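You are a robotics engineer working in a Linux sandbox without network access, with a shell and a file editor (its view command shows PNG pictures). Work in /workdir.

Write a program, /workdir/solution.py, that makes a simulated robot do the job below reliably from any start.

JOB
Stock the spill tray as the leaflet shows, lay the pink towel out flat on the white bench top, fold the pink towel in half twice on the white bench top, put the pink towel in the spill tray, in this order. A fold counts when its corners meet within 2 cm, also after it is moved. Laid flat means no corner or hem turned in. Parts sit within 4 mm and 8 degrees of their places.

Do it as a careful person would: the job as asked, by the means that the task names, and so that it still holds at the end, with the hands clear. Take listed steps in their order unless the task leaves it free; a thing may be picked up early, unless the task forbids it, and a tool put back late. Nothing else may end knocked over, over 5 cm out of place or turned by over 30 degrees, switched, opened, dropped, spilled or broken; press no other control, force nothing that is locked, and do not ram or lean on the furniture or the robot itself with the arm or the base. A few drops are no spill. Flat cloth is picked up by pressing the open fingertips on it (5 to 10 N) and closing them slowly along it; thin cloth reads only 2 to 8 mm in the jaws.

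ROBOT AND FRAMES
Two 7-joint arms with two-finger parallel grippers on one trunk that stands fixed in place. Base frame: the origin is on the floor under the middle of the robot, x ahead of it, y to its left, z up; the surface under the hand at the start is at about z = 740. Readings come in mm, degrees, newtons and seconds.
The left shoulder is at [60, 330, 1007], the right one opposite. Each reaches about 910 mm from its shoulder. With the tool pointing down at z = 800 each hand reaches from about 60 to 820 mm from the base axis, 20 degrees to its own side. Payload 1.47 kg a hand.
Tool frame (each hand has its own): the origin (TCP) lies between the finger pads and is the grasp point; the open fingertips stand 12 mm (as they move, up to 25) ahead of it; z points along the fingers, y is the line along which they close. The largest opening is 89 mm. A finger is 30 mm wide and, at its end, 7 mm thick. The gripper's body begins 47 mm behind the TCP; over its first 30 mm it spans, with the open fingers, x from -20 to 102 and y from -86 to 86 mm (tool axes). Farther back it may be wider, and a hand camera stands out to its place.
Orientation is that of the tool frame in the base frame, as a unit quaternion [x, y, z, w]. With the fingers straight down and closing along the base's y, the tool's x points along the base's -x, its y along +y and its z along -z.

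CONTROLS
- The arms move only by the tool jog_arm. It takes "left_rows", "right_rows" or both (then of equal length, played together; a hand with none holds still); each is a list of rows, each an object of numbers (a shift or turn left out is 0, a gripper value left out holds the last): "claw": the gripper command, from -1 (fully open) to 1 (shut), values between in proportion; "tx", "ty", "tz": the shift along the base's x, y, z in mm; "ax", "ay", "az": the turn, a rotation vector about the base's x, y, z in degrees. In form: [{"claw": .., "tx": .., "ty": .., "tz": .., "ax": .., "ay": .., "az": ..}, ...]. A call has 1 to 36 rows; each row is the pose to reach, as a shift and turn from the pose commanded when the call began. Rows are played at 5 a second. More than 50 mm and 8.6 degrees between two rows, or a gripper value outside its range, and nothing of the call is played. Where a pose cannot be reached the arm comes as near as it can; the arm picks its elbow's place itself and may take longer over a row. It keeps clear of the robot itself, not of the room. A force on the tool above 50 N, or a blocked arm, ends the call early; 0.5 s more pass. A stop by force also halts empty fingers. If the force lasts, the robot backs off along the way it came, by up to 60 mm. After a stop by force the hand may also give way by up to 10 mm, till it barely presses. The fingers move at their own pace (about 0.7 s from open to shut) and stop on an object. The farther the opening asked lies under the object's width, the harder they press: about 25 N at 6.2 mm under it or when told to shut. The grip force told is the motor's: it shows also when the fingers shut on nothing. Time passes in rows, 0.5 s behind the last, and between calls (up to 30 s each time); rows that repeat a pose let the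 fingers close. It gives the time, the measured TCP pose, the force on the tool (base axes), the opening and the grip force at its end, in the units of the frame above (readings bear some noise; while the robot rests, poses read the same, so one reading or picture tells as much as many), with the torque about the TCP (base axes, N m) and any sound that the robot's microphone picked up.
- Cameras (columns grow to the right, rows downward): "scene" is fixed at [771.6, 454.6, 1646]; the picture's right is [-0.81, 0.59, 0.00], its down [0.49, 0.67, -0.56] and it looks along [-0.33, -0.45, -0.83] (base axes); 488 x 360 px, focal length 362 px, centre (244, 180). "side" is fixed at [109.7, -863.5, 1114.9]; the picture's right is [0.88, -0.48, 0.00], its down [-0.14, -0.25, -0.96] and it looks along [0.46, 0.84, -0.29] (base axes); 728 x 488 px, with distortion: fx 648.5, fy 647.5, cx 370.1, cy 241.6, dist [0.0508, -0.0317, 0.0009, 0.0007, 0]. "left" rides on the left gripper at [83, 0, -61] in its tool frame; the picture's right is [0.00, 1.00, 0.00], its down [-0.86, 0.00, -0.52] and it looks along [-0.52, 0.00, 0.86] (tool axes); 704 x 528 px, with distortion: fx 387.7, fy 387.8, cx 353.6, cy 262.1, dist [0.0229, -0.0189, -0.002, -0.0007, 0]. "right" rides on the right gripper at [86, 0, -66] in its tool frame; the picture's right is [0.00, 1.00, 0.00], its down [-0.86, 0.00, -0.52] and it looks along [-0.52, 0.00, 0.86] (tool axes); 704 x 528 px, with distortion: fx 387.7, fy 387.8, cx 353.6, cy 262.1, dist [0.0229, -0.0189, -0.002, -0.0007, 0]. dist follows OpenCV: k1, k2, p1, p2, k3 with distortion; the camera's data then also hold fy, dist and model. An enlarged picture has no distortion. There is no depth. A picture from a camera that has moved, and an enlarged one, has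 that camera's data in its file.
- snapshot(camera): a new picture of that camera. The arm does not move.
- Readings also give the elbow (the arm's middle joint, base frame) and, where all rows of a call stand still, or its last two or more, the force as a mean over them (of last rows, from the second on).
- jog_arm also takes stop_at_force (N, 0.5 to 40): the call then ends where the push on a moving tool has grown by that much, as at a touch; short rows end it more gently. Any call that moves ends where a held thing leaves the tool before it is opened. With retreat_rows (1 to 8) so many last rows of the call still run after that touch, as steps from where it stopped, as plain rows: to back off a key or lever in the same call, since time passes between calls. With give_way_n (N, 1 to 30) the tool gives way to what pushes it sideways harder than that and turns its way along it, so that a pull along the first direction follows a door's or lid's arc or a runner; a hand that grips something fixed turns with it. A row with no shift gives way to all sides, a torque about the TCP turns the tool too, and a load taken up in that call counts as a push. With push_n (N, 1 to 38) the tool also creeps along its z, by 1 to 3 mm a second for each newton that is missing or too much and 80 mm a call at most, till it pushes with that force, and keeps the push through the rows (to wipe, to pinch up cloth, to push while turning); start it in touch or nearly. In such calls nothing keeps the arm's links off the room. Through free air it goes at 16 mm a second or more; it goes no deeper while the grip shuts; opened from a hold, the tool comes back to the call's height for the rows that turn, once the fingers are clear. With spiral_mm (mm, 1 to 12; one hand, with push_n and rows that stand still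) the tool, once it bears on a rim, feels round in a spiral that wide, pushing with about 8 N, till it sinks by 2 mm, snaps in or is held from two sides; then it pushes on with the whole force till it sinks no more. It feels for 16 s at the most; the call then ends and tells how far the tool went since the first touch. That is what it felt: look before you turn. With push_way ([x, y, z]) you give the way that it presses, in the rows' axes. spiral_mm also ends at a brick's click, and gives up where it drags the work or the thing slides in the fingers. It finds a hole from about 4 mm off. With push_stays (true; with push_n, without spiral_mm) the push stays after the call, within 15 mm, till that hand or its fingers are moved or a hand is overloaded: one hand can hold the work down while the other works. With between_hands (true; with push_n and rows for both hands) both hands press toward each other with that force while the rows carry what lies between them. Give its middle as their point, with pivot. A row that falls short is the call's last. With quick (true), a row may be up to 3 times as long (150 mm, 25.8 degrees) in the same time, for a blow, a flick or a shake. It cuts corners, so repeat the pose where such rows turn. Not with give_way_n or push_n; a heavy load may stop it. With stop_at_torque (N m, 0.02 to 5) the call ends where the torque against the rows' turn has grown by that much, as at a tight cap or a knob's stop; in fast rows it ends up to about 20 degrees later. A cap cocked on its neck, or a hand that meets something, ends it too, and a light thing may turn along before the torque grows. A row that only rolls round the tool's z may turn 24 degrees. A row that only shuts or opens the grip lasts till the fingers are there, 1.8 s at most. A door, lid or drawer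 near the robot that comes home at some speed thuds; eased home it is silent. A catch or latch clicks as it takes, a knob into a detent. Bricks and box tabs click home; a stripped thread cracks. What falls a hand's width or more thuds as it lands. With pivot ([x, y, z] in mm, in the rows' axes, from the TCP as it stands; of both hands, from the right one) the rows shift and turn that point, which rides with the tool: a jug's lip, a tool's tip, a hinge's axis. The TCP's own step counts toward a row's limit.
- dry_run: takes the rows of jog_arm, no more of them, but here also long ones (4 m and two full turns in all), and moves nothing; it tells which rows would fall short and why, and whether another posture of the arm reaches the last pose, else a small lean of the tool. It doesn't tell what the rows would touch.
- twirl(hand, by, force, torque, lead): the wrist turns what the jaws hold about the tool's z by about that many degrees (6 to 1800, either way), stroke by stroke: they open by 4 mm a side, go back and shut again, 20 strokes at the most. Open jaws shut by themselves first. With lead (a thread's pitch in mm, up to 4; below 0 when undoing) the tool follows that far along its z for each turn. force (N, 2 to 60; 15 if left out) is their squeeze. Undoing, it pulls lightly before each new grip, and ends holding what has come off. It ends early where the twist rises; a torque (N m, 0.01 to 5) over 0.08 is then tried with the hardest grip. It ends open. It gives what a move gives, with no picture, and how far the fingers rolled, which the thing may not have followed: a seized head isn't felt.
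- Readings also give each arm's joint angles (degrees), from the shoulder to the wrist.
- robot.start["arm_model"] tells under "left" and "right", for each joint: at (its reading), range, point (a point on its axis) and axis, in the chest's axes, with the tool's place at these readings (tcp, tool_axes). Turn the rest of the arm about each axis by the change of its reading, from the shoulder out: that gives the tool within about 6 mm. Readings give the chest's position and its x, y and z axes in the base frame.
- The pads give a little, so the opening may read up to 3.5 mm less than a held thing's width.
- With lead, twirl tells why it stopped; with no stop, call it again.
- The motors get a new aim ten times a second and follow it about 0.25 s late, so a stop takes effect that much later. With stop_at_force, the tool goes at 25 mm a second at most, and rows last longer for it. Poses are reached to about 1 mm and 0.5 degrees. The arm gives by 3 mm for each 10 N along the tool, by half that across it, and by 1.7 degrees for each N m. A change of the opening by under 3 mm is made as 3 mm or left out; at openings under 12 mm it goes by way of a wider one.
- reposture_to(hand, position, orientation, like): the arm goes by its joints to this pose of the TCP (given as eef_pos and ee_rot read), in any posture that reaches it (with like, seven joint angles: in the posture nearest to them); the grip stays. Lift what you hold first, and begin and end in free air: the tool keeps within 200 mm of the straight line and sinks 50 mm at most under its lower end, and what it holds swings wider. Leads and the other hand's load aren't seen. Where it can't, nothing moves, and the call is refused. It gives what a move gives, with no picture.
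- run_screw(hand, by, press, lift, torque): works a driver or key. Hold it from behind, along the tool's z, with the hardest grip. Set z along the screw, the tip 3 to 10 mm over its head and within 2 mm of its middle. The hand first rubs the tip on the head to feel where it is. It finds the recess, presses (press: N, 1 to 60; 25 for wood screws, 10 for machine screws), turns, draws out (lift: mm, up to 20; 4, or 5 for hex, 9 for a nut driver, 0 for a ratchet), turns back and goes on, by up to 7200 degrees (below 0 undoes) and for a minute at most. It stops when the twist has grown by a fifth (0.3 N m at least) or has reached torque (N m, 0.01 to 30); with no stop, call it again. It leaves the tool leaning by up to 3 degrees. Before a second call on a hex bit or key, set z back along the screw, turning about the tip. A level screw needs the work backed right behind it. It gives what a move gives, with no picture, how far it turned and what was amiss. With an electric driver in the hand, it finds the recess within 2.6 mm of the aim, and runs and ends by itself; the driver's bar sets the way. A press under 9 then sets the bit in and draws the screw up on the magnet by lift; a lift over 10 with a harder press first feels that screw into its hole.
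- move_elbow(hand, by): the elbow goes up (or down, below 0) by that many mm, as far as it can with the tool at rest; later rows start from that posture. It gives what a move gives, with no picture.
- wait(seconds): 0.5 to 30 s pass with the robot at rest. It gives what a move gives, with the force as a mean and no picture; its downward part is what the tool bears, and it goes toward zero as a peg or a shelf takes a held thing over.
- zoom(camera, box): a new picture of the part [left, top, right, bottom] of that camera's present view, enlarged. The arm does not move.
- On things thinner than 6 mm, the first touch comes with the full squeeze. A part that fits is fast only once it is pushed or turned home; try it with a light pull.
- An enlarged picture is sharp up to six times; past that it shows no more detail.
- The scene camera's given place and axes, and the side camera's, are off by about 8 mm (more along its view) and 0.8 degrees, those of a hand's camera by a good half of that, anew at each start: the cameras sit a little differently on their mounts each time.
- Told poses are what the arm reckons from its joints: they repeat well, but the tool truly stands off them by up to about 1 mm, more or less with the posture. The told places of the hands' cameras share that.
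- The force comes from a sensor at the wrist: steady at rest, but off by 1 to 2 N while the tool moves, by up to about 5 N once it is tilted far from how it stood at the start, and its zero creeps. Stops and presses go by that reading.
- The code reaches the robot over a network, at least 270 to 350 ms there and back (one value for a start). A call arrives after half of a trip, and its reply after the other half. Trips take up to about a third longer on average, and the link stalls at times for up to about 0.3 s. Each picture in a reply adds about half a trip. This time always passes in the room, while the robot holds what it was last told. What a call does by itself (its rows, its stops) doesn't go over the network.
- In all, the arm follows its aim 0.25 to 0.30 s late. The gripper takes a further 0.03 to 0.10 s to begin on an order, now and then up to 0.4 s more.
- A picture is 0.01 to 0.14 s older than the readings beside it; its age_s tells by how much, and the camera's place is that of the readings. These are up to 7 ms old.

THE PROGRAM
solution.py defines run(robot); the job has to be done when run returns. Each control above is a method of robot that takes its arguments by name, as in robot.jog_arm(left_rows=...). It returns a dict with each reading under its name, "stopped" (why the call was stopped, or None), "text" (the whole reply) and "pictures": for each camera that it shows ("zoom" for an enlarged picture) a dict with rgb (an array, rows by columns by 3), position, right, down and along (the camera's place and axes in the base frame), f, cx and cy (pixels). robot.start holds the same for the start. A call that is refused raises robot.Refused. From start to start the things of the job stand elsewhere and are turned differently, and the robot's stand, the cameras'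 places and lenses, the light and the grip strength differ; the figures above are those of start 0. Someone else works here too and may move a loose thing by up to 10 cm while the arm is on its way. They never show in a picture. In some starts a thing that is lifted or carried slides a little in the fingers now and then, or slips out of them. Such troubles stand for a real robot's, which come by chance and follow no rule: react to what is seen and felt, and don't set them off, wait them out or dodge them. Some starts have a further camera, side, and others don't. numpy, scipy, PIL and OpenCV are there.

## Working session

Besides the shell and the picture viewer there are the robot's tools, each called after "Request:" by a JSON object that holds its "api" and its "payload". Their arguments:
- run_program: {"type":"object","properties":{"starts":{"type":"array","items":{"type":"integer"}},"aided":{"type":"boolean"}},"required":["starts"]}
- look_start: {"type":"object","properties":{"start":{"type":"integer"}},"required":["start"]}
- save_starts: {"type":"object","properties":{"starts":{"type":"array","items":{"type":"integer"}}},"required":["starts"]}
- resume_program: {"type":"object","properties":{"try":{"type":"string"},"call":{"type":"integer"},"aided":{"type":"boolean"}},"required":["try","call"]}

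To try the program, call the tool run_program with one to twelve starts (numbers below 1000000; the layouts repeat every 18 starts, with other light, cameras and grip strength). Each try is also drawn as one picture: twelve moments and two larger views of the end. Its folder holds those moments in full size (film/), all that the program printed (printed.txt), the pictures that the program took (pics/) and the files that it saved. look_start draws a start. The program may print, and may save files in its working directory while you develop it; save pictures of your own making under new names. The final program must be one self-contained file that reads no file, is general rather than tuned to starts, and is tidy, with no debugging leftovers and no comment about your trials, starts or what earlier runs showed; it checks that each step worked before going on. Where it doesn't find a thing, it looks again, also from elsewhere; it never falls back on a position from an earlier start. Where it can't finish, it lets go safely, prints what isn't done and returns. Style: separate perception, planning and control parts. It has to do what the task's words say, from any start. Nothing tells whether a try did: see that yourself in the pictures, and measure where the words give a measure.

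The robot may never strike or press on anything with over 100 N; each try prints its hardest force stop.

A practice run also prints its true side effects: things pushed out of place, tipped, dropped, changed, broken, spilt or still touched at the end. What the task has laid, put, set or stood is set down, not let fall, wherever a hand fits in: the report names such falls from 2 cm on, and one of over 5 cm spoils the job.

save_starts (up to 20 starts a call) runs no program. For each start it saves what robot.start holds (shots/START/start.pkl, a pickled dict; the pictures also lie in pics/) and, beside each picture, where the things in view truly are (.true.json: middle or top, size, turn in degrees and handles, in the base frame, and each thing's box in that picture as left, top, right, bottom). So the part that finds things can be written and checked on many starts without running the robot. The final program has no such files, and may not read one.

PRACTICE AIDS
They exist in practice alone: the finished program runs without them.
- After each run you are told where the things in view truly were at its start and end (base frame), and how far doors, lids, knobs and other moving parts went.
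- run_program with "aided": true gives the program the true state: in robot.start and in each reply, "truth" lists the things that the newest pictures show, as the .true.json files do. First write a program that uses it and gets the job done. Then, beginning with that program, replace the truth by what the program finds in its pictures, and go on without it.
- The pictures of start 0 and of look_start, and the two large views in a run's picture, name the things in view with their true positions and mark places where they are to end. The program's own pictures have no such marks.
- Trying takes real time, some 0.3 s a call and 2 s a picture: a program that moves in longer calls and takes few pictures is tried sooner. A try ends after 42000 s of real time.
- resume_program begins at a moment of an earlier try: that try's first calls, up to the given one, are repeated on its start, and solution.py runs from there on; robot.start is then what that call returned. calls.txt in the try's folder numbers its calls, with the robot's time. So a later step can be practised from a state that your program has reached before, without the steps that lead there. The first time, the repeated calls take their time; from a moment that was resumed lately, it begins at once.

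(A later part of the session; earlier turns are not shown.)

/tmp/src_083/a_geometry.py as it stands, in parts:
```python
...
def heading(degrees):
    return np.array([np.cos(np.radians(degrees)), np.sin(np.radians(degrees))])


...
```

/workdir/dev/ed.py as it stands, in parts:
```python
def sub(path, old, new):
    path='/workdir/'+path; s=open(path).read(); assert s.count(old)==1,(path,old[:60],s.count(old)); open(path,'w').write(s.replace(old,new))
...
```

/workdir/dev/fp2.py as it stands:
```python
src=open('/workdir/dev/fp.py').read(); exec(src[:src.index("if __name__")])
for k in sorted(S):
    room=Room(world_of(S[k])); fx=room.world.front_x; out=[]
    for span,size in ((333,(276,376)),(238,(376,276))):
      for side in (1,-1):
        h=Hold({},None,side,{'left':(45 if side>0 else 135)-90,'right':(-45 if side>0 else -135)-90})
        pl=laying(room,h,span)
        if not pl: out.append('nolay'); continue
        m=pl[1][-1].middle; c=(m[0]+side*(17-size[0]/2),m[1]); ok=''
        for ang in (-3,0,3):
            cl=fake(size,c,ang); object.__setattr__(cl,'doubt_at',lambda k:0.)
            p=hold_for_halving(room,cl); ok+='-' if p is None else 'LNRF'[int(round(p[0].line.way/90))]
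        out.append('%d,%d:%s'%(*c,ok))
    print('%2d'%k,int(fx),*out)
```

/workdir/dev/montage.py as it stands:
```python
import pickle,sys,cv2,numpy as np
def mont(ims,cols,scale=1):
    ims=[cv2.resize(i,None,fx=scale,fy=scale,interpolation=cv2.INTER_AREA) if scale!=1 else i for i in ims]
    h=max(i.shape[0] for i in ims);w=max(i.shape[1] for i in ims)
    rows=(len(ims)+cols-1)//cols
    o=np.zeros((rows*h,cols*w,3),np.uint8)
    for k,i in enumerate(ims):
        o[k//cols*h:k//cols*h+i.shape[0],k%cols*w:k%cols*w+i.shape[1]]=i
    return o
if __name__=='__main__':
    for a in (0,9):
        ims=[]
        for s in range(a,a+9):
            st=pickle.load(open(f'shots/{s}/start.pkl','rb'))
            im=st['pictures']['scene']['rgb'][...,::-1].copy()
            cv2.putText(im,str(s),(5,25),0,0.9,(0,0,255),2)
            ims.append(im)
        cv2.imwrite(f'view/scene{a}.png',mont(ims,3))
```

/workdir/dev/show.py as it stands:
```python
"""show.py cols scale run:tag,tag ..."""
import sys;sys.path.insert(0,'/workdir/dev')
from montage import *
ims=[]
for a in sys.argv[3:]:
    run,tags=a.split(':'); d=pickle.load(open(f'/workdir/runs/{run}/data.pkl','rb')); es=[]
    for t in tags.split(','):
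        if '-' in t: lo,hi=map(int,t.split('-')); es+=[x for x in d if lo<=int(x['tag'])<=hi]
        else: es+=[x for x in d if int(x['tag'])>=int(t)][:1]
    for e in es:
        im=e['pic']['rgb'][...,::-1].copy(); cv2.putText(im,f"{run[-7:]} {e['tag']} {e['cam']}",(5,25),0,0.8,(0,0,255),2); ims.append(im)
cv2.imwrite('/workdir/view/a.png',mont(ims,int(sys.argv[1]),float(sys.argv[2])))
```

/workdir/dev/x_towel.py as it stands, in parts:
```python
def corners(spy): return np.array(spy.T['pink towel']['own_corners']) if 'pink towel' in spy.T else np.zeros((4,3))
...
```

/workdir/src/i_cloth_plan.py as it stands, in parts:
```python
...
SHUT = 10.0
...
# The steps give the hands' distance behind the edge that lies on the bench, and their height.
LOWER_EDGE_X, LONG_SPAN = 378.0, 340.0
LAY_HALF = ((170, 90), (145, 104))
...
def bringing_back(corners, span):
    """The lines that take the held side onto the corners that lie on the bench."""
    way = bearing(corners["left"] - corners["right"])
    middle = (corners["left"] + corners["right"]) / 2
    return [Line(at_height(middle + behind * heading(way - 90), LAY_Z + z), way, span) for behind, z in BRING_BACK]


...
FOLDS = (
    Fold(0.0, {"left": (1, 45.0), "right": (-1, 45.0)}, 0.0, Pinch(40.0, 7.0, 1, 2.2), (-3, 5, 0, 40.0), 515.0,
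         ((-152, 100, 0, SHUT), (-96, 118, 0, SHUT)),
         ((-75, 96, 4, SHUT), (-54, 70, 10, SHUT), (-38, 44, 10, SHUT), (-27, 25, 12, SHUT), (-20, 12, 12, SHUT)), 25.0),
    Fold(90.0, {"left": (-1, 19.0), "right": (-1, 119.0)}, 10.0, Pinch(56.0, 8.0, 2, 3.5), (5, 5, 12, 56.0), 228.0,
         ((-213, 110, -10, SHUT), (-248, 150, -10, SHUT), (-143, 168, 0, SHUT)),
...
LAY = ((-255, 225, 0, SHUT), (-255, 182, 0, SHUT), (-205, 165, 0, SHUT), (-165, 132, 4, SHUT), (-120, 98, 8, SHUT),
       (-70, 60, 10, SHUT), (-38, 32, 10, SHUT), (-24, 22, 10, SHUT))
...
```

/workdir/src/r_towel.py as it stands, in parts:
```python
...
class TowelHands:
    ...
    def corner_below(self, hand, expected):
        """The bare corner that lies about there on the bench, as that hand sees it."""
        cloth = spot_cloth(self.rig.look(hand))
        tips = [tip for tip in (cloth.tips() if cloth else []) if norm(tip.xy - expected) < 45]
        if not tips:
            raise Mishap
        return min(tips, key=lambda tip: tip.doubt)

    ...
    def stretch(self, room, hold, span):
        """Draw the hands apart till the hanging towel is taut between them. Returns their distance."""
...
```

View /workdir/view/a.png

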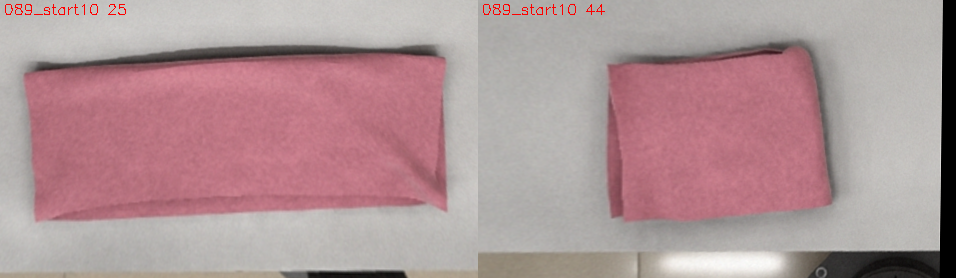

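```bash
cd /workdir && cat > /tmp/e.py <<'EOF'
exec(open('/workdir/dev/ed.py').read())
P='src/i_cloth_plan.py'
sub(P,"LOWER_EDGE_X, LONG_SPAN = 378.0, 340.0","LOWER_EDGE_X, LONG_SPAN, INNER_LEAD = 390.0, 340.0, 6.0")
sub(P,'''    middle = (corners["left"] + corners["right"]) / 2
    return [Line''','''    middle = (corners["left"] + corners["right"]) / 2 + INNER_LEAD * heading(way)
    return [Line''')
EOF
python /tmp/e.py; cat > dev/x_var.py <<'EOF'
SECONDS=4000
BASE=dict(FOLDS=FOLDS,LAY=LAY)
def vary(G,rng):
    a=float(rng.choice([3,9])); g=float(rng.choice([20,25])); lean=int(rng.choice([38,48])); back=int(rng.integers(2))
    F=BASE['FOLDS']; G['INNER_LEAD']=a
    G['FOLDS']=(F[0],replace(F[1],gathered=g))
    G['SCOOP']=((15,60,lean,62),(15,5.3+(lean-38)*0.09,lean,62),(-14,5.3+(lean-38)*0.09,lean,62))
    G['CLAMP']=tuple((-14,5.8+(lean-38)*0.09,lean,o) for o in np.arange(58.0,SHUT-1,-4))
    G['LAY']=BASE['LAY'] if not back else ((-255,225,0,SHUT),(-255,182,0,SHUT),(-205,165,0,SHUT),(-165,132,-10,SHUT),(-120,98,-15,SHUT),(-70,60,-15,SHUT),(-38,36,-10,SHUT),(-24,22,5,SHUT))
    return dict(a=a,g=g,lean=lean,back=back)
EOF
dev/build.sh dev/x_spy.py dev/x_towel.py dev/x_var.py dev/x_loop.py; python dev/fp2.py | awk '{print $3,$4,$5,$6}' | sed 's/[0-9]*,[0-9]*://g' | paste -sd'|'
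```

```text
2876 solution.py

Traceback (most recent call last):
  File "/workdir/dev/fp2.py", line 12, in <module>
    p=hold_for_halving(room,cl); ok+='-' if p is None else 'LNRF'[int(round(p[0].line.way/90))]
TypeError: hold_for_halving() missing 1 required positional argument: 'pinch'
```

Request:
{"api": "run_program", "payload": {"starts": [48,49,50,51,52,53,54,55,56,57,58,59], "aided": true}}

```text
start 48: the program ran to its end; ended at 1593 s after 667 calls; force stops 0; side effects: none; picture: runs/090_start48/film.png
truly, at the start (base frame, mm): spill tray middle [457.0, -449.0, 756.0], turned -4.0 degrees; disinfectant bottle middle [473.0, 359.0, 796.0], turned -40.0 degrees; absorbent shaker middle [567.0, 18.0, 785.0], turned -109.0 degrees; glove pack middle [610.0, 305.0, 782.0], turned 158.0 degrees; waste bag roll middle [338.0, 252.0, 787.0], turned -167.0 degrees; wipe pack middle [596.0, 129.0, 777.0], turned 128.0 degrees; pink towel middle [391.0, 61.0, 760.0], its own corners [[408.0, 85.0, 743.0], [495.0, -24.0, 743.0], [322.0, -46.0, 743.0], [365.0, 104.0, 793.0]], 33% lying open; white bench top top [578.0, -80.0, 740.0], turned -90.0 degrees; spill tray top [455.0, -484.0, 744.0], turned -4.0 degrees; leaflet middle [754.0, -289.0, 873.0], turned -99.0 degrees
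truly, at the end (base frame, mm): spill tray middle [457.0, -449.0, 756.0], turned -4.0 degrees; disinfectant bottle middle [370.0, -344.0, 800.0], turned -73.0 degrees; absorbent shaker middle [424.0, -348.0, 789.0], turned -158.0 degrees; glove pack middle [472.0, -353.0, 786.0], turned 176.0 degrees; waste bag roll middle [516.0, -355.0, 791.0], turned 113.0 degrees; wipe pack middle [561.0, -359.0, 781.0], turned 86.0 degrees; pink towel middle [445.0, 218.0, 744.0], its own corners [[308.0, 406.0, 746.0], [303.0, 32.0, 743.0], [527.0, 37.0, 743.0], [583.0, 404.0, 743.0]], 97% lying open; white bench top top [578.0, -80.0, 740.0], turned -90.0 degrees; spill tray top [455.0, -484.0, 744.0], turned -4.0 degrees

start 49: the program ran to its end; ended at 1569 s after 656 calls; force stops 0; side effects: spill towel is still touched; picture: runs/090_start49/film.png
truly, at the start (base frame, mm): spill tray middle [446.0, -359.0, 756.0], turned -130.0 degrees; disinfectant bottle middle [592.0, 127.0, 796.0], turned 109.0 degrees; absorbent shaker middle [351.0, 292.0, 785.0], turned -172.0 degrees; glove pack middle [300.0, 142.0, 782.0], turned -68.0 degrees; waste bag roll middle [553.0, -38.0, 787.0], turned -175.0 degrees; wipe pack middle [468.0, 178.0, 777.0], turned -111.0 degrees; pink towel middle [449.0, 3.0, 758.0], its own corners [[464.0, 27.0, 743.0], [524.0, -104.0, 743.0], [376.0, -128.0, 744.0], [425.0, 167.0, 743.0]], 39% lying open; white bench top top [578.0, -130.0, 740.0], turned -90.0 degrees; spill tray top [419.0, -337.0, 744.0], turned -130.0 degrees; leaflet middle [758.0, -350.0, 873.0], turned -90.0 degrees
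truly, at the end (base frame, mm): spill tray middle [446.0, -359.0, 756.0], turned -130.0 degrees; disinfectant bottle middle [582.0, -350.0, 800.0], turned -52.0 degrees; absorbent shaker middle [546.0, -392.0, 789.0], turned -18.0 degrees; glove pack middle [516.0, -430.0, 786.0], turned 49.0 degrees; waste bag roll middle [487.0, -462.0, 791.0], turned 69.0 degrees; wipe pack middle [457.0, -496.0, 781.0], turned 49.0 degrees; pink towel middle [420.0, 95.0, 798.0], its own corners [[366.0, 54.0, 922.0], [354.0, 223.0, 747.0], [355.0, 222.0, 764.0], [355.0, 54.0, 937.0]], 25% lying open; white bench top top [578.0, -130.0, 740.0], turned -90.0 degrees; spill tray top [419.0, -337.0, 744.0], turned -130.0 degrees

start 50: the program ran to its end; ended at 708 s after 323 calls; force stops 0; side effects: spill towel is still touched; picture: runs/090_start50/film.png
truly, at the start (base frame, mm): spill tray middle [505.0, -258.0, 756.0], turned -137.0 degrees; disinfectant bottle middle [738.0, 168.0, 796.0], turned 45.0 degrees; absorbent shaker middle [656.0, 280.0, 785.0], turned -133.0 degrees; glove pack middle [563.0, 265.0, 782.0], turned -66.0 degrees; waste bag roll middle [554.0, 115.0, 787.0], turned 132.0 degrees; wipe pack middle [584.0, -6.0, 777.0], turned 27.0 degrees; pink towel middle [417.0, 122.0, 761.0], its own corners [[442.0, 144.0, 743.0], [466.0, 2.0, 743.0], [324.0, 16.0, 743.0], [449.0, 182.0, 783.0]], 32% lying open; white bench top top [628.0, 20.0, 740.0], turned -90.0 degrees; spill tray top [482.0, -233.0, 744.0], turned -137.0 degrees; leaflet middle [843.0, -113.0, 873.0], turned -82.0 degrees
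truly, at the end (base frame, mm): spill tray middle [505.0, -258.0, 756.0], turned -137.0 degrees; disinfectant bottle middle [643.0, -266.0, 800.0], turned -3.0 degrees; absorbent shaker middle [603.0, -304.0, 789.0], turned 44.0 degrees; glove pack middle [566.0, -337.0, 786.0], turned 43.0 degrees; waste bag roll middle [536.0, -365.0, 791.0], turned -53.0 degrees; wipe pack middle [502.0, -397.0, 781.0], turned 43.0 degrees; pink towel middle [425.0, 83.0, 805.0], its own corners [[334.0, 194.0, 743.0], [386.0, 45.0, 898.0], [381.0, 50.0, 939.0], [341.0, 196.0, 751.0]], 25% lying open; white bench top top [628.0, 20.0, 740.0], turned -90.0 degrees; spill tray top [482.0, -233.0, 744.0], turned -137.0 degrees; leaflet middle [843.0, -113.0, 873.0], turned -82.0 degrees

start 51: the program ran to its end; ended at 1670 s after 661 calls; force stops 0; side effects: none; picture: runs/090_start51/film.png
truly, at the start (base frame, mm): spill tray middle [538.0, -334.0, 756.0], turned -130.0 degrees; disinfectant bottle middle [740.0, 359.0, 796.0], turned 106.0 degrees; absorbent shaker middle [540.0, 405.0, 785.0], turned -6.0 degrees; glove pack middle [709.0, 100.0, 782.0], turned 134.0 degrees; waste bag roll middle [598.0, 318.0, 787.0], turned 146.0 degrees; wipe pack middle [408.0, 303.0, 777.0], turned -12.0 degrees; pink towel middle [490.0, 32.0, 761.0], its own corners [[502.0, 70.0, 743.0], [590.0, -48.0, 743.0], [444.0, -83.0, 743.0], [509.0, 66.0, 805.0]], 28% lying open; white bench top top [678.0, -30.0, 740.0], turned -90.0 degrees; spill tray top [511.0, -312.0, 744.0], turned -130.0 degrees
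truly, at the end (base frame, mm): spill tray middle [538.0, -334.0, 756.0], turned -130.0 degrees; disinfectant bottle middle [674.0, -322.0, 800.0], turned -84.0 degrees; absorbent shaker middle [638.0, -365.0, 789.0], turned 164.0 degrees; glove pack middle [607.0, -403.0, 786.0], turned 50.0 degrees; waste bag roll middle [580.0, -435.0, 791.0], turned -43.0 degrees; wipe pack middle [551.0, -472.0, 781.0], turned 140.0 degrees; pink towel middle [423.0, 209.0, 746.0], its own corners [[363.0, -24.0, 747.0], [546.0, 277.0, 743.0], [377.0, 444.0, 751.0], [578.0, 136.0, 749.0]], 61% lying open; white bench top top [678.0, -30.0, 740.0], turned -90.0 degrees; spill tray top [511.0, -312.0, 744.0], turned -130.0 degrees

start 52: the program ran to its end; ended at 1633 s after 664 calls; force stops 0; side effects: none; picture: runs/090_start52/film.png
truly, at the start (base frame, mm): spill tray middle [452.0, -265.0, 756.0], turned -165.0 degrees; disinfectant bottle middle [445.0, 347.0, 796.0], turned -126.0 degrees; absorbent shaker middle [334.0, 213.0, 785.0], turned -38.0 degrees; glove pack middle [512.0, 107.0, 782.0], turned -18.0 degrees; waste bag roll middle [591.0, 297.0, 787.0], turned 66.0 degrees; wipe pack middle [630.0, 408.0, 777.0], turned 57.0 degrees; pink towel middle [329.0, 55.0, 761.0], its own corners [[349.0, 77.0, 743.0], [401.0, -48.0, 743.0], [264.0, -56.0, 743.0], [294.0, 205.0, 786.0]], 34% lying open; white bench top top [578.0, -80.0, 740.0], turned -90.0 degrees; spill tray top [443.0, -232.0, 744.0], turned -165.0 degrees; leaflet middle [768.0, -247.0, 873.0], turned -98.0 degrees
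truly, at the end (base frame, mm): spill tray middle [452.0, -265.0, 756.0], turned -165.0 degrees; disinfectant bottle middle [569.0, -335.0, 800.0], turned -171.0 degrees; absorbent shaker middle [517.0, -349.0, 789.0], turned -97.0 degrees; glove pack middle [469.0, -362.0, 786.0], turned 15.0 degrees; waste bag roll middle [427.0, -374.0, 791.0], turned 21.0 degrees; wipe pack middle [384.0, -386.0, 781.0], turned 15.0 degrees; pink towel middle [387.0, 223.0, 748.0], its own corners [[316.0, -14.0, 748.0], [476.0, 293.0, 743.0], [310.0, 445.0, 743.0], [471.0, 171.0, 743.0]], 56% lying open; white bench top top [578.0, -80.0, 740.0], turned -90.0 degrees; spill tray top [443.0, -232.0, 744.0], turned -165.0 degrees

start 53: the program ran to its end; ended at 1922 s after 807 calls; force stops 0; side effects: none; picture: runs/090_start53/film.png
truly, at the start (base frame, mm): spill tray middle [438.0, -263.0, 756.0], turned -85.0 degrees; disinfectant bottle middle [719.0, 172.0, 796.0], turned 117.0 degrees; absorbent shaker middle [451.0, 370.0, 785.0], turned 145.0 degrees; glove pack middle [488.0, 143.0, 782.0], turned -14.0 degrees; waste bag roll middle [466.0, 234.0, 787.0], turned -75.0 degrees; wipe pack middle [340.0, 345.0, 777.0], turned -148.0 degrees; pink towel middle [379.0, 37.0, 760.0], its own corners [[403.0, 72.0, 743.0], [453.0, -55.0, 743.0], [284.0, -71.0, 743.0], [380.0, 94.0, 794.0]], 30% lying open; white bench top top [578.0, -80.0, 740.0], turned -90.0 degrees; spill tray top [404.0, -267.0, 744.0], turned -85.0 degrees; leaflet middle [728.0, -194.0, 873.0], turned -97.0 degrees
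truly, at the end (base frame, mm): spill tray middle [438.0, -263.0, 756.0], turned -85.0 degrees; disinfectant bottle middle [528.0, -159.0, 800.0], turned -13.0 degrees; absorbent shaker middle [533.0, -213.0, 789.0], turned -10.0 degrees; glove pack middle [536.0, -263.0, 786.0], turned -85.0 degrees; waste bag roll middle [541.0, -305.0, 791.0], turned 154.0 degrees; wipe pack middle [545.0, -351.0, 781.0], turned 95.0 degrees; pink towel middle [376.0, 204.0, 750.0], its own corners [[530.0, 202.0, 744.0], [229.0, 55.0, 750.0], [438.0, 75.0, 744.0], [396.0, 426.0, 750.0]], 49% lying open; white bench top top [578.0, -80.0, 740.0], turned -90.0 degrees; spill tray top [404.0, -267.0, 744.0], turned -85.0 degrees

start 54: the program ran to its end; ended at 1711 s after 721 calls; force stops 0; side effects: none; picture: runs/090_start54/film.png
truly, at the start (base frame, mm): spill tray middle [490.0, -303.0, 756.0], turned -81.0 degrees; disinfectant bottle middle [702.0, 285.0, 796.0], turned -88.0 degrees; absorbent shaker middle [304.0, 374.0, 785.0], turned -3.0 degrees; glove pack middle [615.0, 338.0, 782.0], turned 157.0 degrees; waste bag roll middle [610.0, 0.0, 787.0], turned -9.0 degrees; wipe pack middle [514.0, 270.0, 777.0], turned 22.0 degrees; pink towel middle [468.0, 81.0, 760.0], its own corners [[483.0, 97.0, 743.0], [551.0, -11.0, 743.0], [387.0, -33.0, 743.0], [435.0, 246.0, 743.0]], 34% lying open; white bench top top [628.0, -30.0, 740.0], turned -90.0 degrees; spill tray top [456.0, -308.0, 744.0], turned -81.0 degrees; leaflet middle [799.0, -242.0, 873.0], turned -96.0 degrees
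truly, at the end (base frame, mm): spill tray middle [490.0, -303.0, 756.0], turned -81.0 degrees; disinfectant bottle middle [572.0, -193.0, 800.0], turned 116.0 degrees; absorbent shaker middle [580.0, -245.0, 789.0], turned -156.0 degrees; glove pack middle [588.0, -294.0, 786.0], turned -81.0 degrees; waste bag roll middle [595.0, -337.0, 791.0], turned -135.0 degrees; wipe pack middle [603.0, -383.0, 781.0], turned -171.0 degrees; pink towel middle [454.0, 202.0, 746.0], its own corners [[367.0, 381.0, 743.0], [406.0, 6.0, 747.0], [406.0, 16.0, 763.0], [366.0, 377.0, 752.0]], 52% lying open; white bench top top [628.0, -30.0, 740.0], turned -90.0 degrees; spill tray top [456.0, -308.0, 744.0], turned -81.0 degrees

start 55: the program ran to its end; ended at 1009 s after 469 calls; force stops 0; side effects: spill towel is still touched; picture: runs/090_start55/film.png
truly, at the start (base frame, mm): spill tray middle [484.0, -271.0, 756.0], turned 16.0 degrees; disinfectant bottle middle [358.0, 153.0, 796.0], turned -14.0 degrees; absorbent shaker middle [449.0, 480.0, 785.0], turned -115.0 degrees; glove pack middle [440.0, 267.0, 782.0], turned 145.0 degrees; waste bag roll middle [531.0, 184.0, 787.0], turned 37.0 degrees; wipe pack middle [663.0, 102.0, 777.0], turned -154.0 degrees; pink towel middle [420.0, -36.0, 759.0], its own corners [[440.0, -5.0, 743.0], [484.0, -128.0, 743.0], [335.0, -146.0, 743.0], [368.0, 123.0, 743.0]], 35% lying open; white bench top top [628.0, -80.0, 740.0], turned -90.0 degrees; spill tray top [494.0, -304.0, 744.0], turned 16.0 degrees
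truly, at the end (base frame, mm): spill tray middle [484.0, -271.0, 756.0], turned 16.0 degrees; disinfectant bottle middle [365.0, -203.0, 800.0], turned -88.0 degrees; absorbent shaker middle [419.0, -189.0, 789.0], turned -130.0 degrees; glove pack middle [465.0, -175.0, 786.0], turned 16.0 degrees; waste bag roll middle [506.0, -164.0, 791.0], turned -8.0 degrees; wipe pack middle [551.0, -151.0, 781.0], turned -164.0 degrees; pink towel middle [426.0, 91.0, 800.0], its own corners [[357.0, 54.0, 914.0], [362.0, 220.0, 743.0], [366.0, 215.0, 766.0], [363.0, 55.0, 940.0]], 26% lying open; white bench top top [628.0, -80.0, 740.0], turned -90.0 degrees; spill tray top [494.0, -304.0, 744.0], turned 16.0 degrees

start 56: the program ran to its end; ended at 1764 s after 734 calls; force stops 0; side effects: none; picture: runs/090_start56/film.png
truly, at the start (base frame, mm): spill tray middle [429.0, -270.0, 756.0], turned 54.0 degrees; disinfectant bottle middle [503.0, 354.0, 796.0], turned -141.0 degrees; absorbent shaker middle [464.0, 249.0, 785.0], turned 12.0 degrees; glove pack middle [371.0, 421.0, 782.0], turned -113.0 degrees; waste bag roll middle [417.0, 346.0, 787.0], turned -64.0 degrees; wipe pack middle [677.0, 159.0, 777.0], turned -98.0 degrees; pink towel middle [420.0, 26.0, 761.0], its own corners [[448.0, 39.0, 743.0], [465.0, -98.0, 743.0], [296.0, -46.0, 743.0], [453.0, 50.0, 806.0]], 30% lying open; white bench top top [578.0, -80.0, 740.0], turned -90.0 degrees; spill tray top [457.0, -290.0, 744.0], turned 54.0 degrees; leaflet middle [740.0, -155.0, 873.0], turned -89.0 degrees
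truly, at the end (base frame, mm): spill tray middle [429.0, -270.0, 756.0], turned 54.0 degrees; disinfectant bottle middle [294.0, -290.0, 800.0], turned -177.0 degrees; absorbent shaker middle [325.0, -246.0, 789.0], turned -25.0 degrees; glove pack middle [356.0, -205.0, 786.0], turned 54.0 degrees; waste bag roll middle [381.0, -172.0, 791.0], turned -86.0 degrees; wipe pack middle [406.0, -135.0, 781.0], turned -127.0 degrees; pink towel middle [446.0, 216.0, 743.0], its own corners [[580.0, 29.0, 743.0], [581.0, 405.0, 743.0], [306.0, 399.0, 746.0], [307.0, 27.0, 747.0]], 100% lying open; white bench top top [578.0, -80.0, 740.0], turned -90.0 degrees; spill tray top [457.0, -290.0, 744.0], turned 54.0 degrees

start 57: the program ran to its end; ended at 538 s after 261 calls; force stops 0; side effects: spill towel is still touched; picture: runs/090_start57/film.png
truly, at the start (base frame, mm): spill tray middle [477.0, -353.0, 756.0], turned -91.0 degrees; disinfectant bottle middle [304.0, 134.0, 796.0], turned -58.0 degrees; absorbent shaker middle [432.0, 260.0, 785.0], turned -72.0 degrees; glove pack middle [598.0, 238.0, 782.0], turned -166.0 degrees; waste bag roll middle [513.0, 22.0, 787.0], turned 0.0 degrees; wipe pack middle [591.0, -93.0, 777.0], turned -55.0 degrees; pink towel middle [350.0, -32.0, 760.0], its own corners [[371.0, -8.0, 743.0], [414.0, -140.0, 743.0], [258.0, -130.0, 746.0], [331.0, 135.0, 761.0]], 34% lying open; white bench top top [578.0, -130.0, 740.0], turned -90.0 degrees; spill tray top [442.0, -353.0, 744.0], turned -91.0 degrees; leaflet middle [770.0, -295.0, 873.0], turned -96.0 degrees
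truly, at the end (base frame, mm): spill tray middle [477.0, -353.0, 756.0], turned -91.0 degrees; disinfectant bottle middle [576.0, -258.0, 800.0], turned 94.0 degrees; absorbent shaker middle [575.0, -313.0, 789.0], turned 124.0 degrees; glove pack middle [575.0, -364.0, 786.0], turned 89.0 degrees; waste bag roll middle [574.0, -405.0, 791.0], turned -136.0 degrees; wipe pack middle [573.0, -453.0, 781.0], turned 179.0 degrees; pink towel middle [438.0, 98.0, 799.0], its own corners [[356.0, 217.0, 746.0], [387.0, 51.0, 915.0], [386.0, 50.0, 932.0], [353.0, 215.0, 752.0]], 26% lying open; white bench top top [578.0, -130.0, 740.0], turned -90.0 degrees; spill tray top [442.0, -353.0, 744.0], turned -91.0 degrees

start 58: the program ran to its end; ended at 1671 s after 698 calls; force stops 0; side effects: none; picture: runs/090_start58/film.png
truly, at the start (base frame, mm): spill tray middle [388.0, -199.0, 756.0], turned -179.0 degrees; disinfectant bottle middle [307.0, 213.0, 796.0], turned -99.0 degrees; absorbent shaker middle [555.0, 251.0, 785.0], turned 101.0 degrees; glove pack middle [404.0, 327.0, 782.0], turned 59.0 degrees; waste bag roll middle [578.0, 158.0, 787.0], turned -79.0 degrees; wipe pack middle [603.0, 422.0, 777.0], turned 69.0 degrees; pink towel middle [388.0, 94.0, 758.0], its own corners [[414.0, 114.0, 743.0], [454.0, -22.0, 743.0], [296.0, -16.0, 743.0], [369.0, 263.0, 743.0]], 38% lying open; white bench top top [578.0, -30.0, 740.0], turned -90.0 degrees; spill tray top [388.0, -164.0, 744.0], turned -179.0 degrees; leaflet middle [737.0, -85.0, 873.0], turned -92.0 degrees
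truly, at the end (base frame, mm): spill tray middle [388.0, -199.0, 756.0], turned -179.0 degrees; disinfectant bottle middle [486.0, -295.0, 800.0], turned -173.0 degrees; absorbent shaker middle [432.0, -296.0, 789.0], turned 57.0 degrees; glove pack middle [382.0, -297.0, 786.0], turned 1.0 degrees; waste bag roll middle [338.0, -298.0, 791.0], turned 174.0 degrees; wipe pack middle [294.0, -300.0, 781.0], turned 1.0 degrees; pink towel middle [373.0, 204.0, 748.0], its own corners [[305.0, -24.0, 743.0], [293.0, 328.0, 746.0], [327.0, 435.0, 750.0], [526.0, 131.0, 743.0]], 55% lying open; white bench top top [578.0, -30.0, 740.0], turned -90.0 degrees; spill tray top [388.0, -164.0, 744.0], turned -179.0 degrees; leaflet middle [741.0, -86.0, 873.0], turned -93.0 degrees

start 59: the program ran to its end; ended at 1570 s after 603 calls; force stops 0; side effects: none; picture: runs/090_start59/film.png
truly, at the start (base frame, mm): spill tray middle [544.0, -403.0, 756.0], turned 38.0 degrees; disinfectant bottle middle [695.0, 284.0, 796.0], turned -37.0 degrees; absorbent shaker middle [441.0, 190.0, 785.0], turned 105.0 degrees; glove pack middle [758.0, 162.0, 782.0], turned -99.0 degrees; waste bag roll middle [746.0, -96.0, 787.0], turned 18.0 degrees; wipe pack middle [499.0, -160.0, 777.0], turned 79.0 degrees; pink towel middle [468.0, 37.0, 761.0], its own corners [[481.0, 65.0, 743.0], [559.0, -49.0, 743.0], [397.0, -85.0, 743.0], [471.0, 85.0, 805.0]], 29% lying open; white bench top top [678.0, -130.0, 740.0], turned -90.0 degrees; spill tray top [565.0, -430.0, 744.0], turned 38.0 degrees
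truly, at the end (base frame, mm): spill tray middle [544.0, -403.0, 756.0], turned 38.0 degrees; disinfectant bottle middle [408.0, -385.0, 800.0], turned -29.0 degrees; absorbent shaker middle [451.0, -351.0, 789.0], turned 54.0 degrees; glove pack middle [490.0, -320.0, 786.0], turned -142.0 degrees; waste bag roll middle [524.0, -294.0, 791.0], turned 26.0 degrees; wipe pack middle [560.0, -267.0, 781.0], turned 38.0 degrees; pink towel middle [438.0, 218.0, 748.0], its own corners [[381.0, -19.0, 746.0], [541.0, 299.0, 743.0], [379.0, 438.0, 763.0], [585.0, 153.0, 746.0]], 55% lying open; white bench top top [678.0, -130.0, 740.0], turned -90.0 degrees; spill tray top [566.0, -430.0, 744.0], turned 38.0 degrees
```

```bash
cd /workdir && python dev/sq.py '090_*'
```

```text
48: @204:.34 [1@17] T @218:.45 [0@19 3@19] s217+ @240:.91 [1@19 2@17] s246- @260:.98 [0@19 3@17] LOST @280:.50 [0@18 2@20] s442- @315:.58 [1@20 2@17] s237+ @335:.94 [2@18 3@16] s332+ @356:1.00 {a3g25lean38back0} [1@16 0@17] s352- @384:.44 FAIL[1@16 3@16] @402:.44 [1@17 3@17] s415- @434:.51 [1@20 3@20] s415- @466:.60 [2@19 3@20] s332+ @489:.89 [0@17] T @503:.61 [0@12 1@18] s343- @525:.93 [3@19 2@17] s334+ @546:1.01 {a3g25lean48back0} [0@19 1@17] s339- @572:.39 [0@11 2@15] s442- @607:.54 [3@18 2@18] s326+ @628:.91 [0@18 1@16] s340- @650:.98 [0@17 1@18] s341-
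49: @150:.40 [3@20 1@20] s431+ @192:.59 FAIL[2@19 1@9] @210:.59 FAIL[3@19 2@19] @228:.60 FAIL[3@20 2@19] @246:.60 [0@20] T @260:.40 [2@16] T @274:.39 FAIL[2@15 0@18] @292:.39 [0@18] T @306:.57 [0@19 1@17] s332+ @329:.92 [3@19 2@15] s339- @351:1.02 {a9g25lean48back0} [3@17 2@16] s334- @375:.47 [3@16 1@16] s442- @410:.58 [2@19 1@11] s240+ @430:1.01 {a3g20lean38back0} [0@16 1@17] s342- @456:.39 [0@11 2@13] s442- @491:.53 @503:.53 @515:.53 @527:.53 [2@16] T @541:.43 FAIL[2@6 0@16] @559:.43 FAIL[2@7] @572:.43 [3@6] T @586:.54 [1@15] T @600:.50 [1@20 0@19] s331+ @621:1.00 {a9g25lean38back1} [2@17 3@16] s340- 
   @645 f1 381,138,370,139 12,14|2,-3  [0@109 3@15] KeyError: 'r'
50: @222:.33 [2@20] T @236:.33 [2@13 1@18] s226- @257:.95 [0@18 1@17] s334+ @278:1.01 {a9g25lean38back1} [3@17 2@17] s339- 
   @302 f1 369,133,377,130 -3,16|-9,6  [2@105 2@20] KeyError: 'r'
51: @223:.29 [2@17] T @237:.45 FAIL[2@16] @250:.44 [3@70] T @266:.30 [1@60] T @279:.47 [3@60] T @293:.53 [3@56 2@16] s342+ @317:1.01 {a9g20lean48back0} [0@16 1@19] s343- @344:.47 [0@17 2@17] s442- @379:.52 [3@20 2@18] s325+ @401:.58 [3@20 2@15] s331+ @422:.86 [0@16 1@19] s342- @444:1.02 {a9g25lean48back0} [0@14 1@18] s341- 
   @468 f1 382,139,373,130 4,6|-1,-2  [2@110 1@17] 
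   @487 f2 177,134,190,139 -2,-1|-1,-7|-14,-14 max19 
   @522 f2 186,136,179,126 2,-6|-15,4|-28,10 max34W [2@165] T @549:.35 [0@15] T @562:.60 [0@53 1@14] s352+ @585:.94 [3@14 2@18] LOST @606:.33 miss FAIL[3@15] @619:.33 [2@14] T @633:.40 [2@14 0@14] s442+
52: @181:.37 [1@18] T @195:.43 @207:.43 [3@116] T @221:.31 [0@19] T @236:.37 [0@23 2@43] s419- @281:.50 [0@19 2@19] s442- @316:.42 [1@17 2@11] s238+ @336:.98 [1@12 2@18] s243+ @356:1.02 {a9g20lean48back1} [3@17 2@17] s342- 
   @380 f1 382,123,377,133 3,20|-3,8  REJECTED 1 [0@48 2@41] LOSTl @414:.39 [2@13 0@18] s446- @452:.46 [3@19 0@16] s234+ @472:.93 [3@17 0@14] s258+ @494:1.02 {a3g25lean48back1} [1@17 0@18] s339- @519:.40 [1@21 3@19] s442+ @554:.59 [0@18 3@14] s239+ @574:1.01 {a9g25lean48back0} [2@17 3@17] s338- @601:.43 [2@14 0@15] s442- @636:.53 [2@20 0@15] s442-
53: @201:.31 [2@20] T @215:.41 FAIL[2@10] @228:.41 [0@20] T @242:.39 [0@19 1@16] s338+ @266:1.01 {a3g20lean48back0} [3@18 2@16] s338- 
   @290 f1 371,139,380,133 3,10|1,-3  [1@114 2@12] 
   @319 f2 186,139,183,134 -2,1|12,-2|2,1 max14 
   @354 f2 174,128,183,125 2,-7|6,-7|-8,5 max18W [3@46] T @378:.50 [1@13 0@16] s321- @398:.84 FAIL[1@12 0@15] @416:.83 [2@21 3@14] s320+ LOST @438:.43 @450:.42 [0@16] T @464:.42 [0@18 2@62] s414- @496:.49 FAIL[0@10 2@15] @514:.49 FAIL[0@10 2@56] @532:.49 FAIL[0@11 2@17] @550:.49 FAIL[0@8] @563:.49 [2@58] T @577:.52 [2@18 3@20] s331+ @602:.90 [1@18 0@15] s339- @624:.96 [3@18 0@14] s244+ @644:1.02 {a3g20lean48back1} [1@19 0@17] s343- @669:.63 [1@17 3@17] s442- @704:.59 FAIL[0@18 3@10] @722:.60 FAIL[1@19 0@21] @740:.60 FAIL[1@19 0@20] @758:.60 [2@19] T @772:.40 @784:.39 @796:.39 [3@20] T
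54: @215:.34 [3@15 2@18] s336- @246:1.01 {a3g20lean38back1} [3@18 2@18] s339- @271:.42 [0@67 1@18] s358- @297:.38 [3@15 2@20] s317+ @332:.53 [2@20 1@19] s241+ @352:1.01 {a9g20lean48back1} NO PLAN 0 [2@19 0@17] s442+ @387:.59 [3@19 0@9] s234+ @407:.77 [2@16] T @421:.77 [2@18 0@11] s442- @456:.48 [2@19 3@20] s340+ @478:.98 [1@17 0@18] LOSTl @497:.97 [2@20 3@17] s334+ @518:1.01 {a3g20lean48back0} [1@17 0@15] s343- 
   @542 f1 374,138,379,133 1,7|-6,-5  [0@112 0@30] 
   @561 f2 197,140,173,125 -7,-4|32,-17|9,-5 max41 
   @596 f2 214,120,182,118 -17,2|32,-47|10,-13 max68W REJECTED 2 [1@49] T @610:.56 [3@18] T @624:.46 [3@15 1@37] s442+ @659:.57 [0@19 1@30] s339+ @681:.87 [3@18 2@17] s334- @702:1.00 {a3g25lean48back1} [3@17 2@17] s341-
55: @218:.35 [3@20] T @231:.67 [3@20 1@17] s442+ @266:.57 FAIL[2@20 1@11] @284:.57 FAIL[2@21 1@10] @302:.57 FAIL[2@19 1@10] @320:.58 FAIL[3@15] @333:.58 [3@15] T @347:.53 [3@21] T @361:.48 FAIL[3@18] @374:.48 FAIL[3@16] @387:.48 [1@15] T @401:.51 [2@59 3@17] s280- @425:1.00 {a3g25lean38back0} [2@19 3@15] s334- 
   @448 f1 380,138,372,129 -5,11|0,-8  [3@111 3@10] KeyError: 'r'
56: @219:.31 [2@18] T @233:.58 FAIL[2@8 3@16] @251:.58 FAIL[2@13 0@16] @269:.58 FAIL[2@10 0@16] @287:.58 [3@16] T @301:.46 [3@2 2@15] s346+ @324:1.01 {a9g20lean48back0} [0@16 1@16] s343- 
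   @348 f1 380,139,379,123 4,15|-2,-2  REJECTED 1 [0@37 1@47] s323- @382:.66 [0@16 1@17] s351- LOSTr @409:.47 [0@19 2@39] s388+ @438:.58 [3@20 1@20] s442+ @487:.54 [2@20 1@9] s231+ @507:1.00 {a9g25lean48back0} NO PLAN 0 [2@19 1@19] s240+ @527:1.02 {a9g20lean38back0} NO PLAN 0 [0@17 1@15] s341- @549:1.01 {a9g25lean48back1} [0@14 1@17] s341- 
   @573 f1 380,140,369,131 4,11|-3,-4  [2@109 1@22] 
   @593 f2 183,129,194,142 -2,-2|18,4|5,6 max20 NO PLAN 2 [0@138] T @621:.41 [3@16 0@14] s233- @643:.83 [1@21 0@15] s331+ @670:1.01 {a9g25lean48back1} [2@17 3@16] s337- 
   @694 f1 380,138,366,134 2,13|2,-2  REJECTED 1 [1@32 3@46] s312- @716:.64 [2@17 3@18] s337-
57: @185:.35 [3@18 2@16] s329- @216:1.00 {a3g25lean38back1} [3@17 2@16] s338- 
   @240 f1 370,138,382,133 -2,10|3,0  [2@109 2@10] KeyError: 'r'
58: @221:.39 [3@16 2@19] s334- @251:1.02 {a9g25lean38back1} [3@14 2@17] s334- @276:.44 [3@21 1@8] s441+ @311:.57 [2@21 1@19] s237+ @331:1.01 {a9g25lean48back0} [0@17 1@18] s333- 
   @354 f1 377,138,371,131 3,12|0,2  [2@110 1@14] 
   @373 f2 171,134,191,141 2,1|3,-3|-5,-7 max10 NO PLAN 2 [2@36] T @402:.55 [2@21 0@14] s424+ @435:.60 [1@22 0@20] s328+ @456:1.01 {a3g25lean48back1} [2@16 3@18] s339- 
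   @480 f1 383,140,368,132 5,9|5,-10  REJECTED 1 [2@33 3@49] LOSTr @500:.33 FAIL[2@5] @513:.33 FAIL[3@115] @526:.33 [1@100] T @540:.46 [0@10] T @554:.48 [3@7 2@16] s348- @577:.97 [3@15 2@15] s338- @599:1.02 {a3g20lean48back0} [3@16 2@16] s338- 
   @623 f1 372,132,381,133 -7,10|2,-1  [2@101 2@25] 
   @645 f1 382,142,296,129 21,14|1,17  REJECTED 1 [1@12 0@15] s352- @670:.60 [1@7 0@18] s442-
59: @171:.30 [2@19] T @185:.32 [2@15 3@17] s332- @218:.82 [0@19 3@17] s240+ @238:1.02 {a9g25lean38back0} NO PLAN 0 [2@19 3@17] s340- @260:1.02 {a9g25lean38back0} [2@17 3@13] s340- 
   @284 f1 382,137,370,135 1,14|-3,0  [0@112 3@11] 
   @303 f2 169,134,191,143 1,-5|8,-4|-4,-3 max12 
   @338 f2 183,140,164,131 3,-10|-9,-6|-23,6 max31W REJECTED 2 [3@48] T @353:.44 [2@19] T @367:.52 [2@21 3@17] s326+ @388:1.02 {a9g20lean48back1} [1@16 0@18] s340- 
   @412 f1 371,134,381,137 4,12|0,3  [3@111 0@23] 
   @431 f2 196,139,187,134 3,0|30,-5|17,-9 max30 
   @467 f2 188,110,192,127 4,-3|20,-3|2,6 max19W [2@168] T @491:.25 [2@34] T @505:.47 [1@19 0@12] s339+ @527:.87 [1@19 0@18] s334+ @548:1.01 {a9g20lean38back0} [2@18 3@17] s351- @575:.53 [2@14 0@18] s442-
```

```bash
cd /workdir && python - <<'EOF'
import re,glob
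T=[]
for f in sorted(glob.glob('runs/090_*/log.txt')):
    s=open(f).read()
    for m in re.finditer(r"PAR.*\n(?:.*\n){1,2}?  \[(\d+) t\d+\] stretch.*\n((?:.*corner_below.*\n)*)(  MISHAP)?",s):
        if 'NO PLAN' in m[0]: continue
        print(f[14:16],m[1],[re.sub(r"\.0\b|'| |dbt|seen-true",'',x) for x in re.findall(r'corner_below \((.*)\)',m[2])],m[3] or '')
        if m[3]: T.append('%s:%d'%(f[5:16],int(m[1])+2+len(m[2].splitlines())))
open('/tmp/T','w').write(' '.join(T))
EOF
python dev/show.py 4 0.45 $(cat /tmp/T)
```

```text
48 369 ['l,[-31,14],,-4,,[-4,-2]']   MISHAP
48 558 []   MISHAP
49 362 []   MISHAP
49 442 []   MISHAP
49 633 ['l,[3,22],,-3.9,,[-6,3]', 'r,[-36,18],,-4.5,,[-11,-3]'] 
50 290 ['l,[-30,-30],,-3.5,,[0,-1]', 'r,[19,-27],,-3.2,,[-1,0]'] 
51 329 ['l,[10,27],,-2.2,,[-4,2]']   MISHAP
51 456 ['l,[-9,20],,-3,,[-8,3]', 'r,[-34,15],,-4.1,,[-1,-2]'] 
52 368 ['l,[-36,-20],,-3.5,,[-2,0]', 'r,[4,-19],,-2.3,,[-2,-1]'] 
52 506 []   MISHAP
52 586 ['l,[18,29],,-4.4,,[-3,2]']   MISHAP
53 278 ['l,[-22,-24],,-3.6,,[-2,1]', 'r,[21,-25],,-3.1,,[-5,-2]'] 
53 656 []   MISHAP
54 258 []   MISHAP
54 530 ['l,[-30,-29],,-3.8,,[-2,1]', 'r,[20,-30],,-3.4,,[-4,-2]'] 
54 714 ['l,[-21,-21],,-3.5,,[-2,-0]', 'r,[17,-23],,-3.2,,[-5,-3]'] 
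55 436 ['l,[16,26],,-2,,[-2,-1]', 'r,[-31,27],,-4,,[-2,-1]'] 
56 336 ['l,[23,26],,-4.5,,[-4,0]', 'r,[-32,26],,-3.8,,[-7,-2]'] 
56 561 ['l,[3,12],,-3.5,,[-7,1]', 'r,[-14,8],,-2.1,,[-1,-2]'] 
56 682 ['l,[20,30],,-4.4,,[-7,3]', 'r,[-31,27],,-4.5,,[-6,-3]'] 
57 228 ['l,[-19,-15],,-4,,[-8,-0]', 'r,[16,-15],,-2.5,,[-1,-2]'] 
58 262 ['l,[-32,-29],,-3.8,,[-7,-1]']   MISHAP
58 342 ['l,[10,9],,-3.2,,[-6,1]', 'r,[-6,6],,-2.5,,[-2,-2]'] 
58 468 ['l,[17,18],,-4,,[-7,0]', 'r,[-14,17],,-4.1,,[-4,-1]'] 
58 611 ['l,[-32,-24],,-3.5,,[-6,0]', 'r,[17,-23],,-1.1,,[-2,-0]'] 
59 272 ['l,[14,28],,-3.3,,[-5,2]', 'r,[-31,27],,-3.7,,[-3,-1]'] 
59 400 ['l,[-32,-26],,-3.2,,[-4,1]', 'r,[14,-27],,-4.6,,[-6,-3]'] 
59 561 []   MISHAP
```

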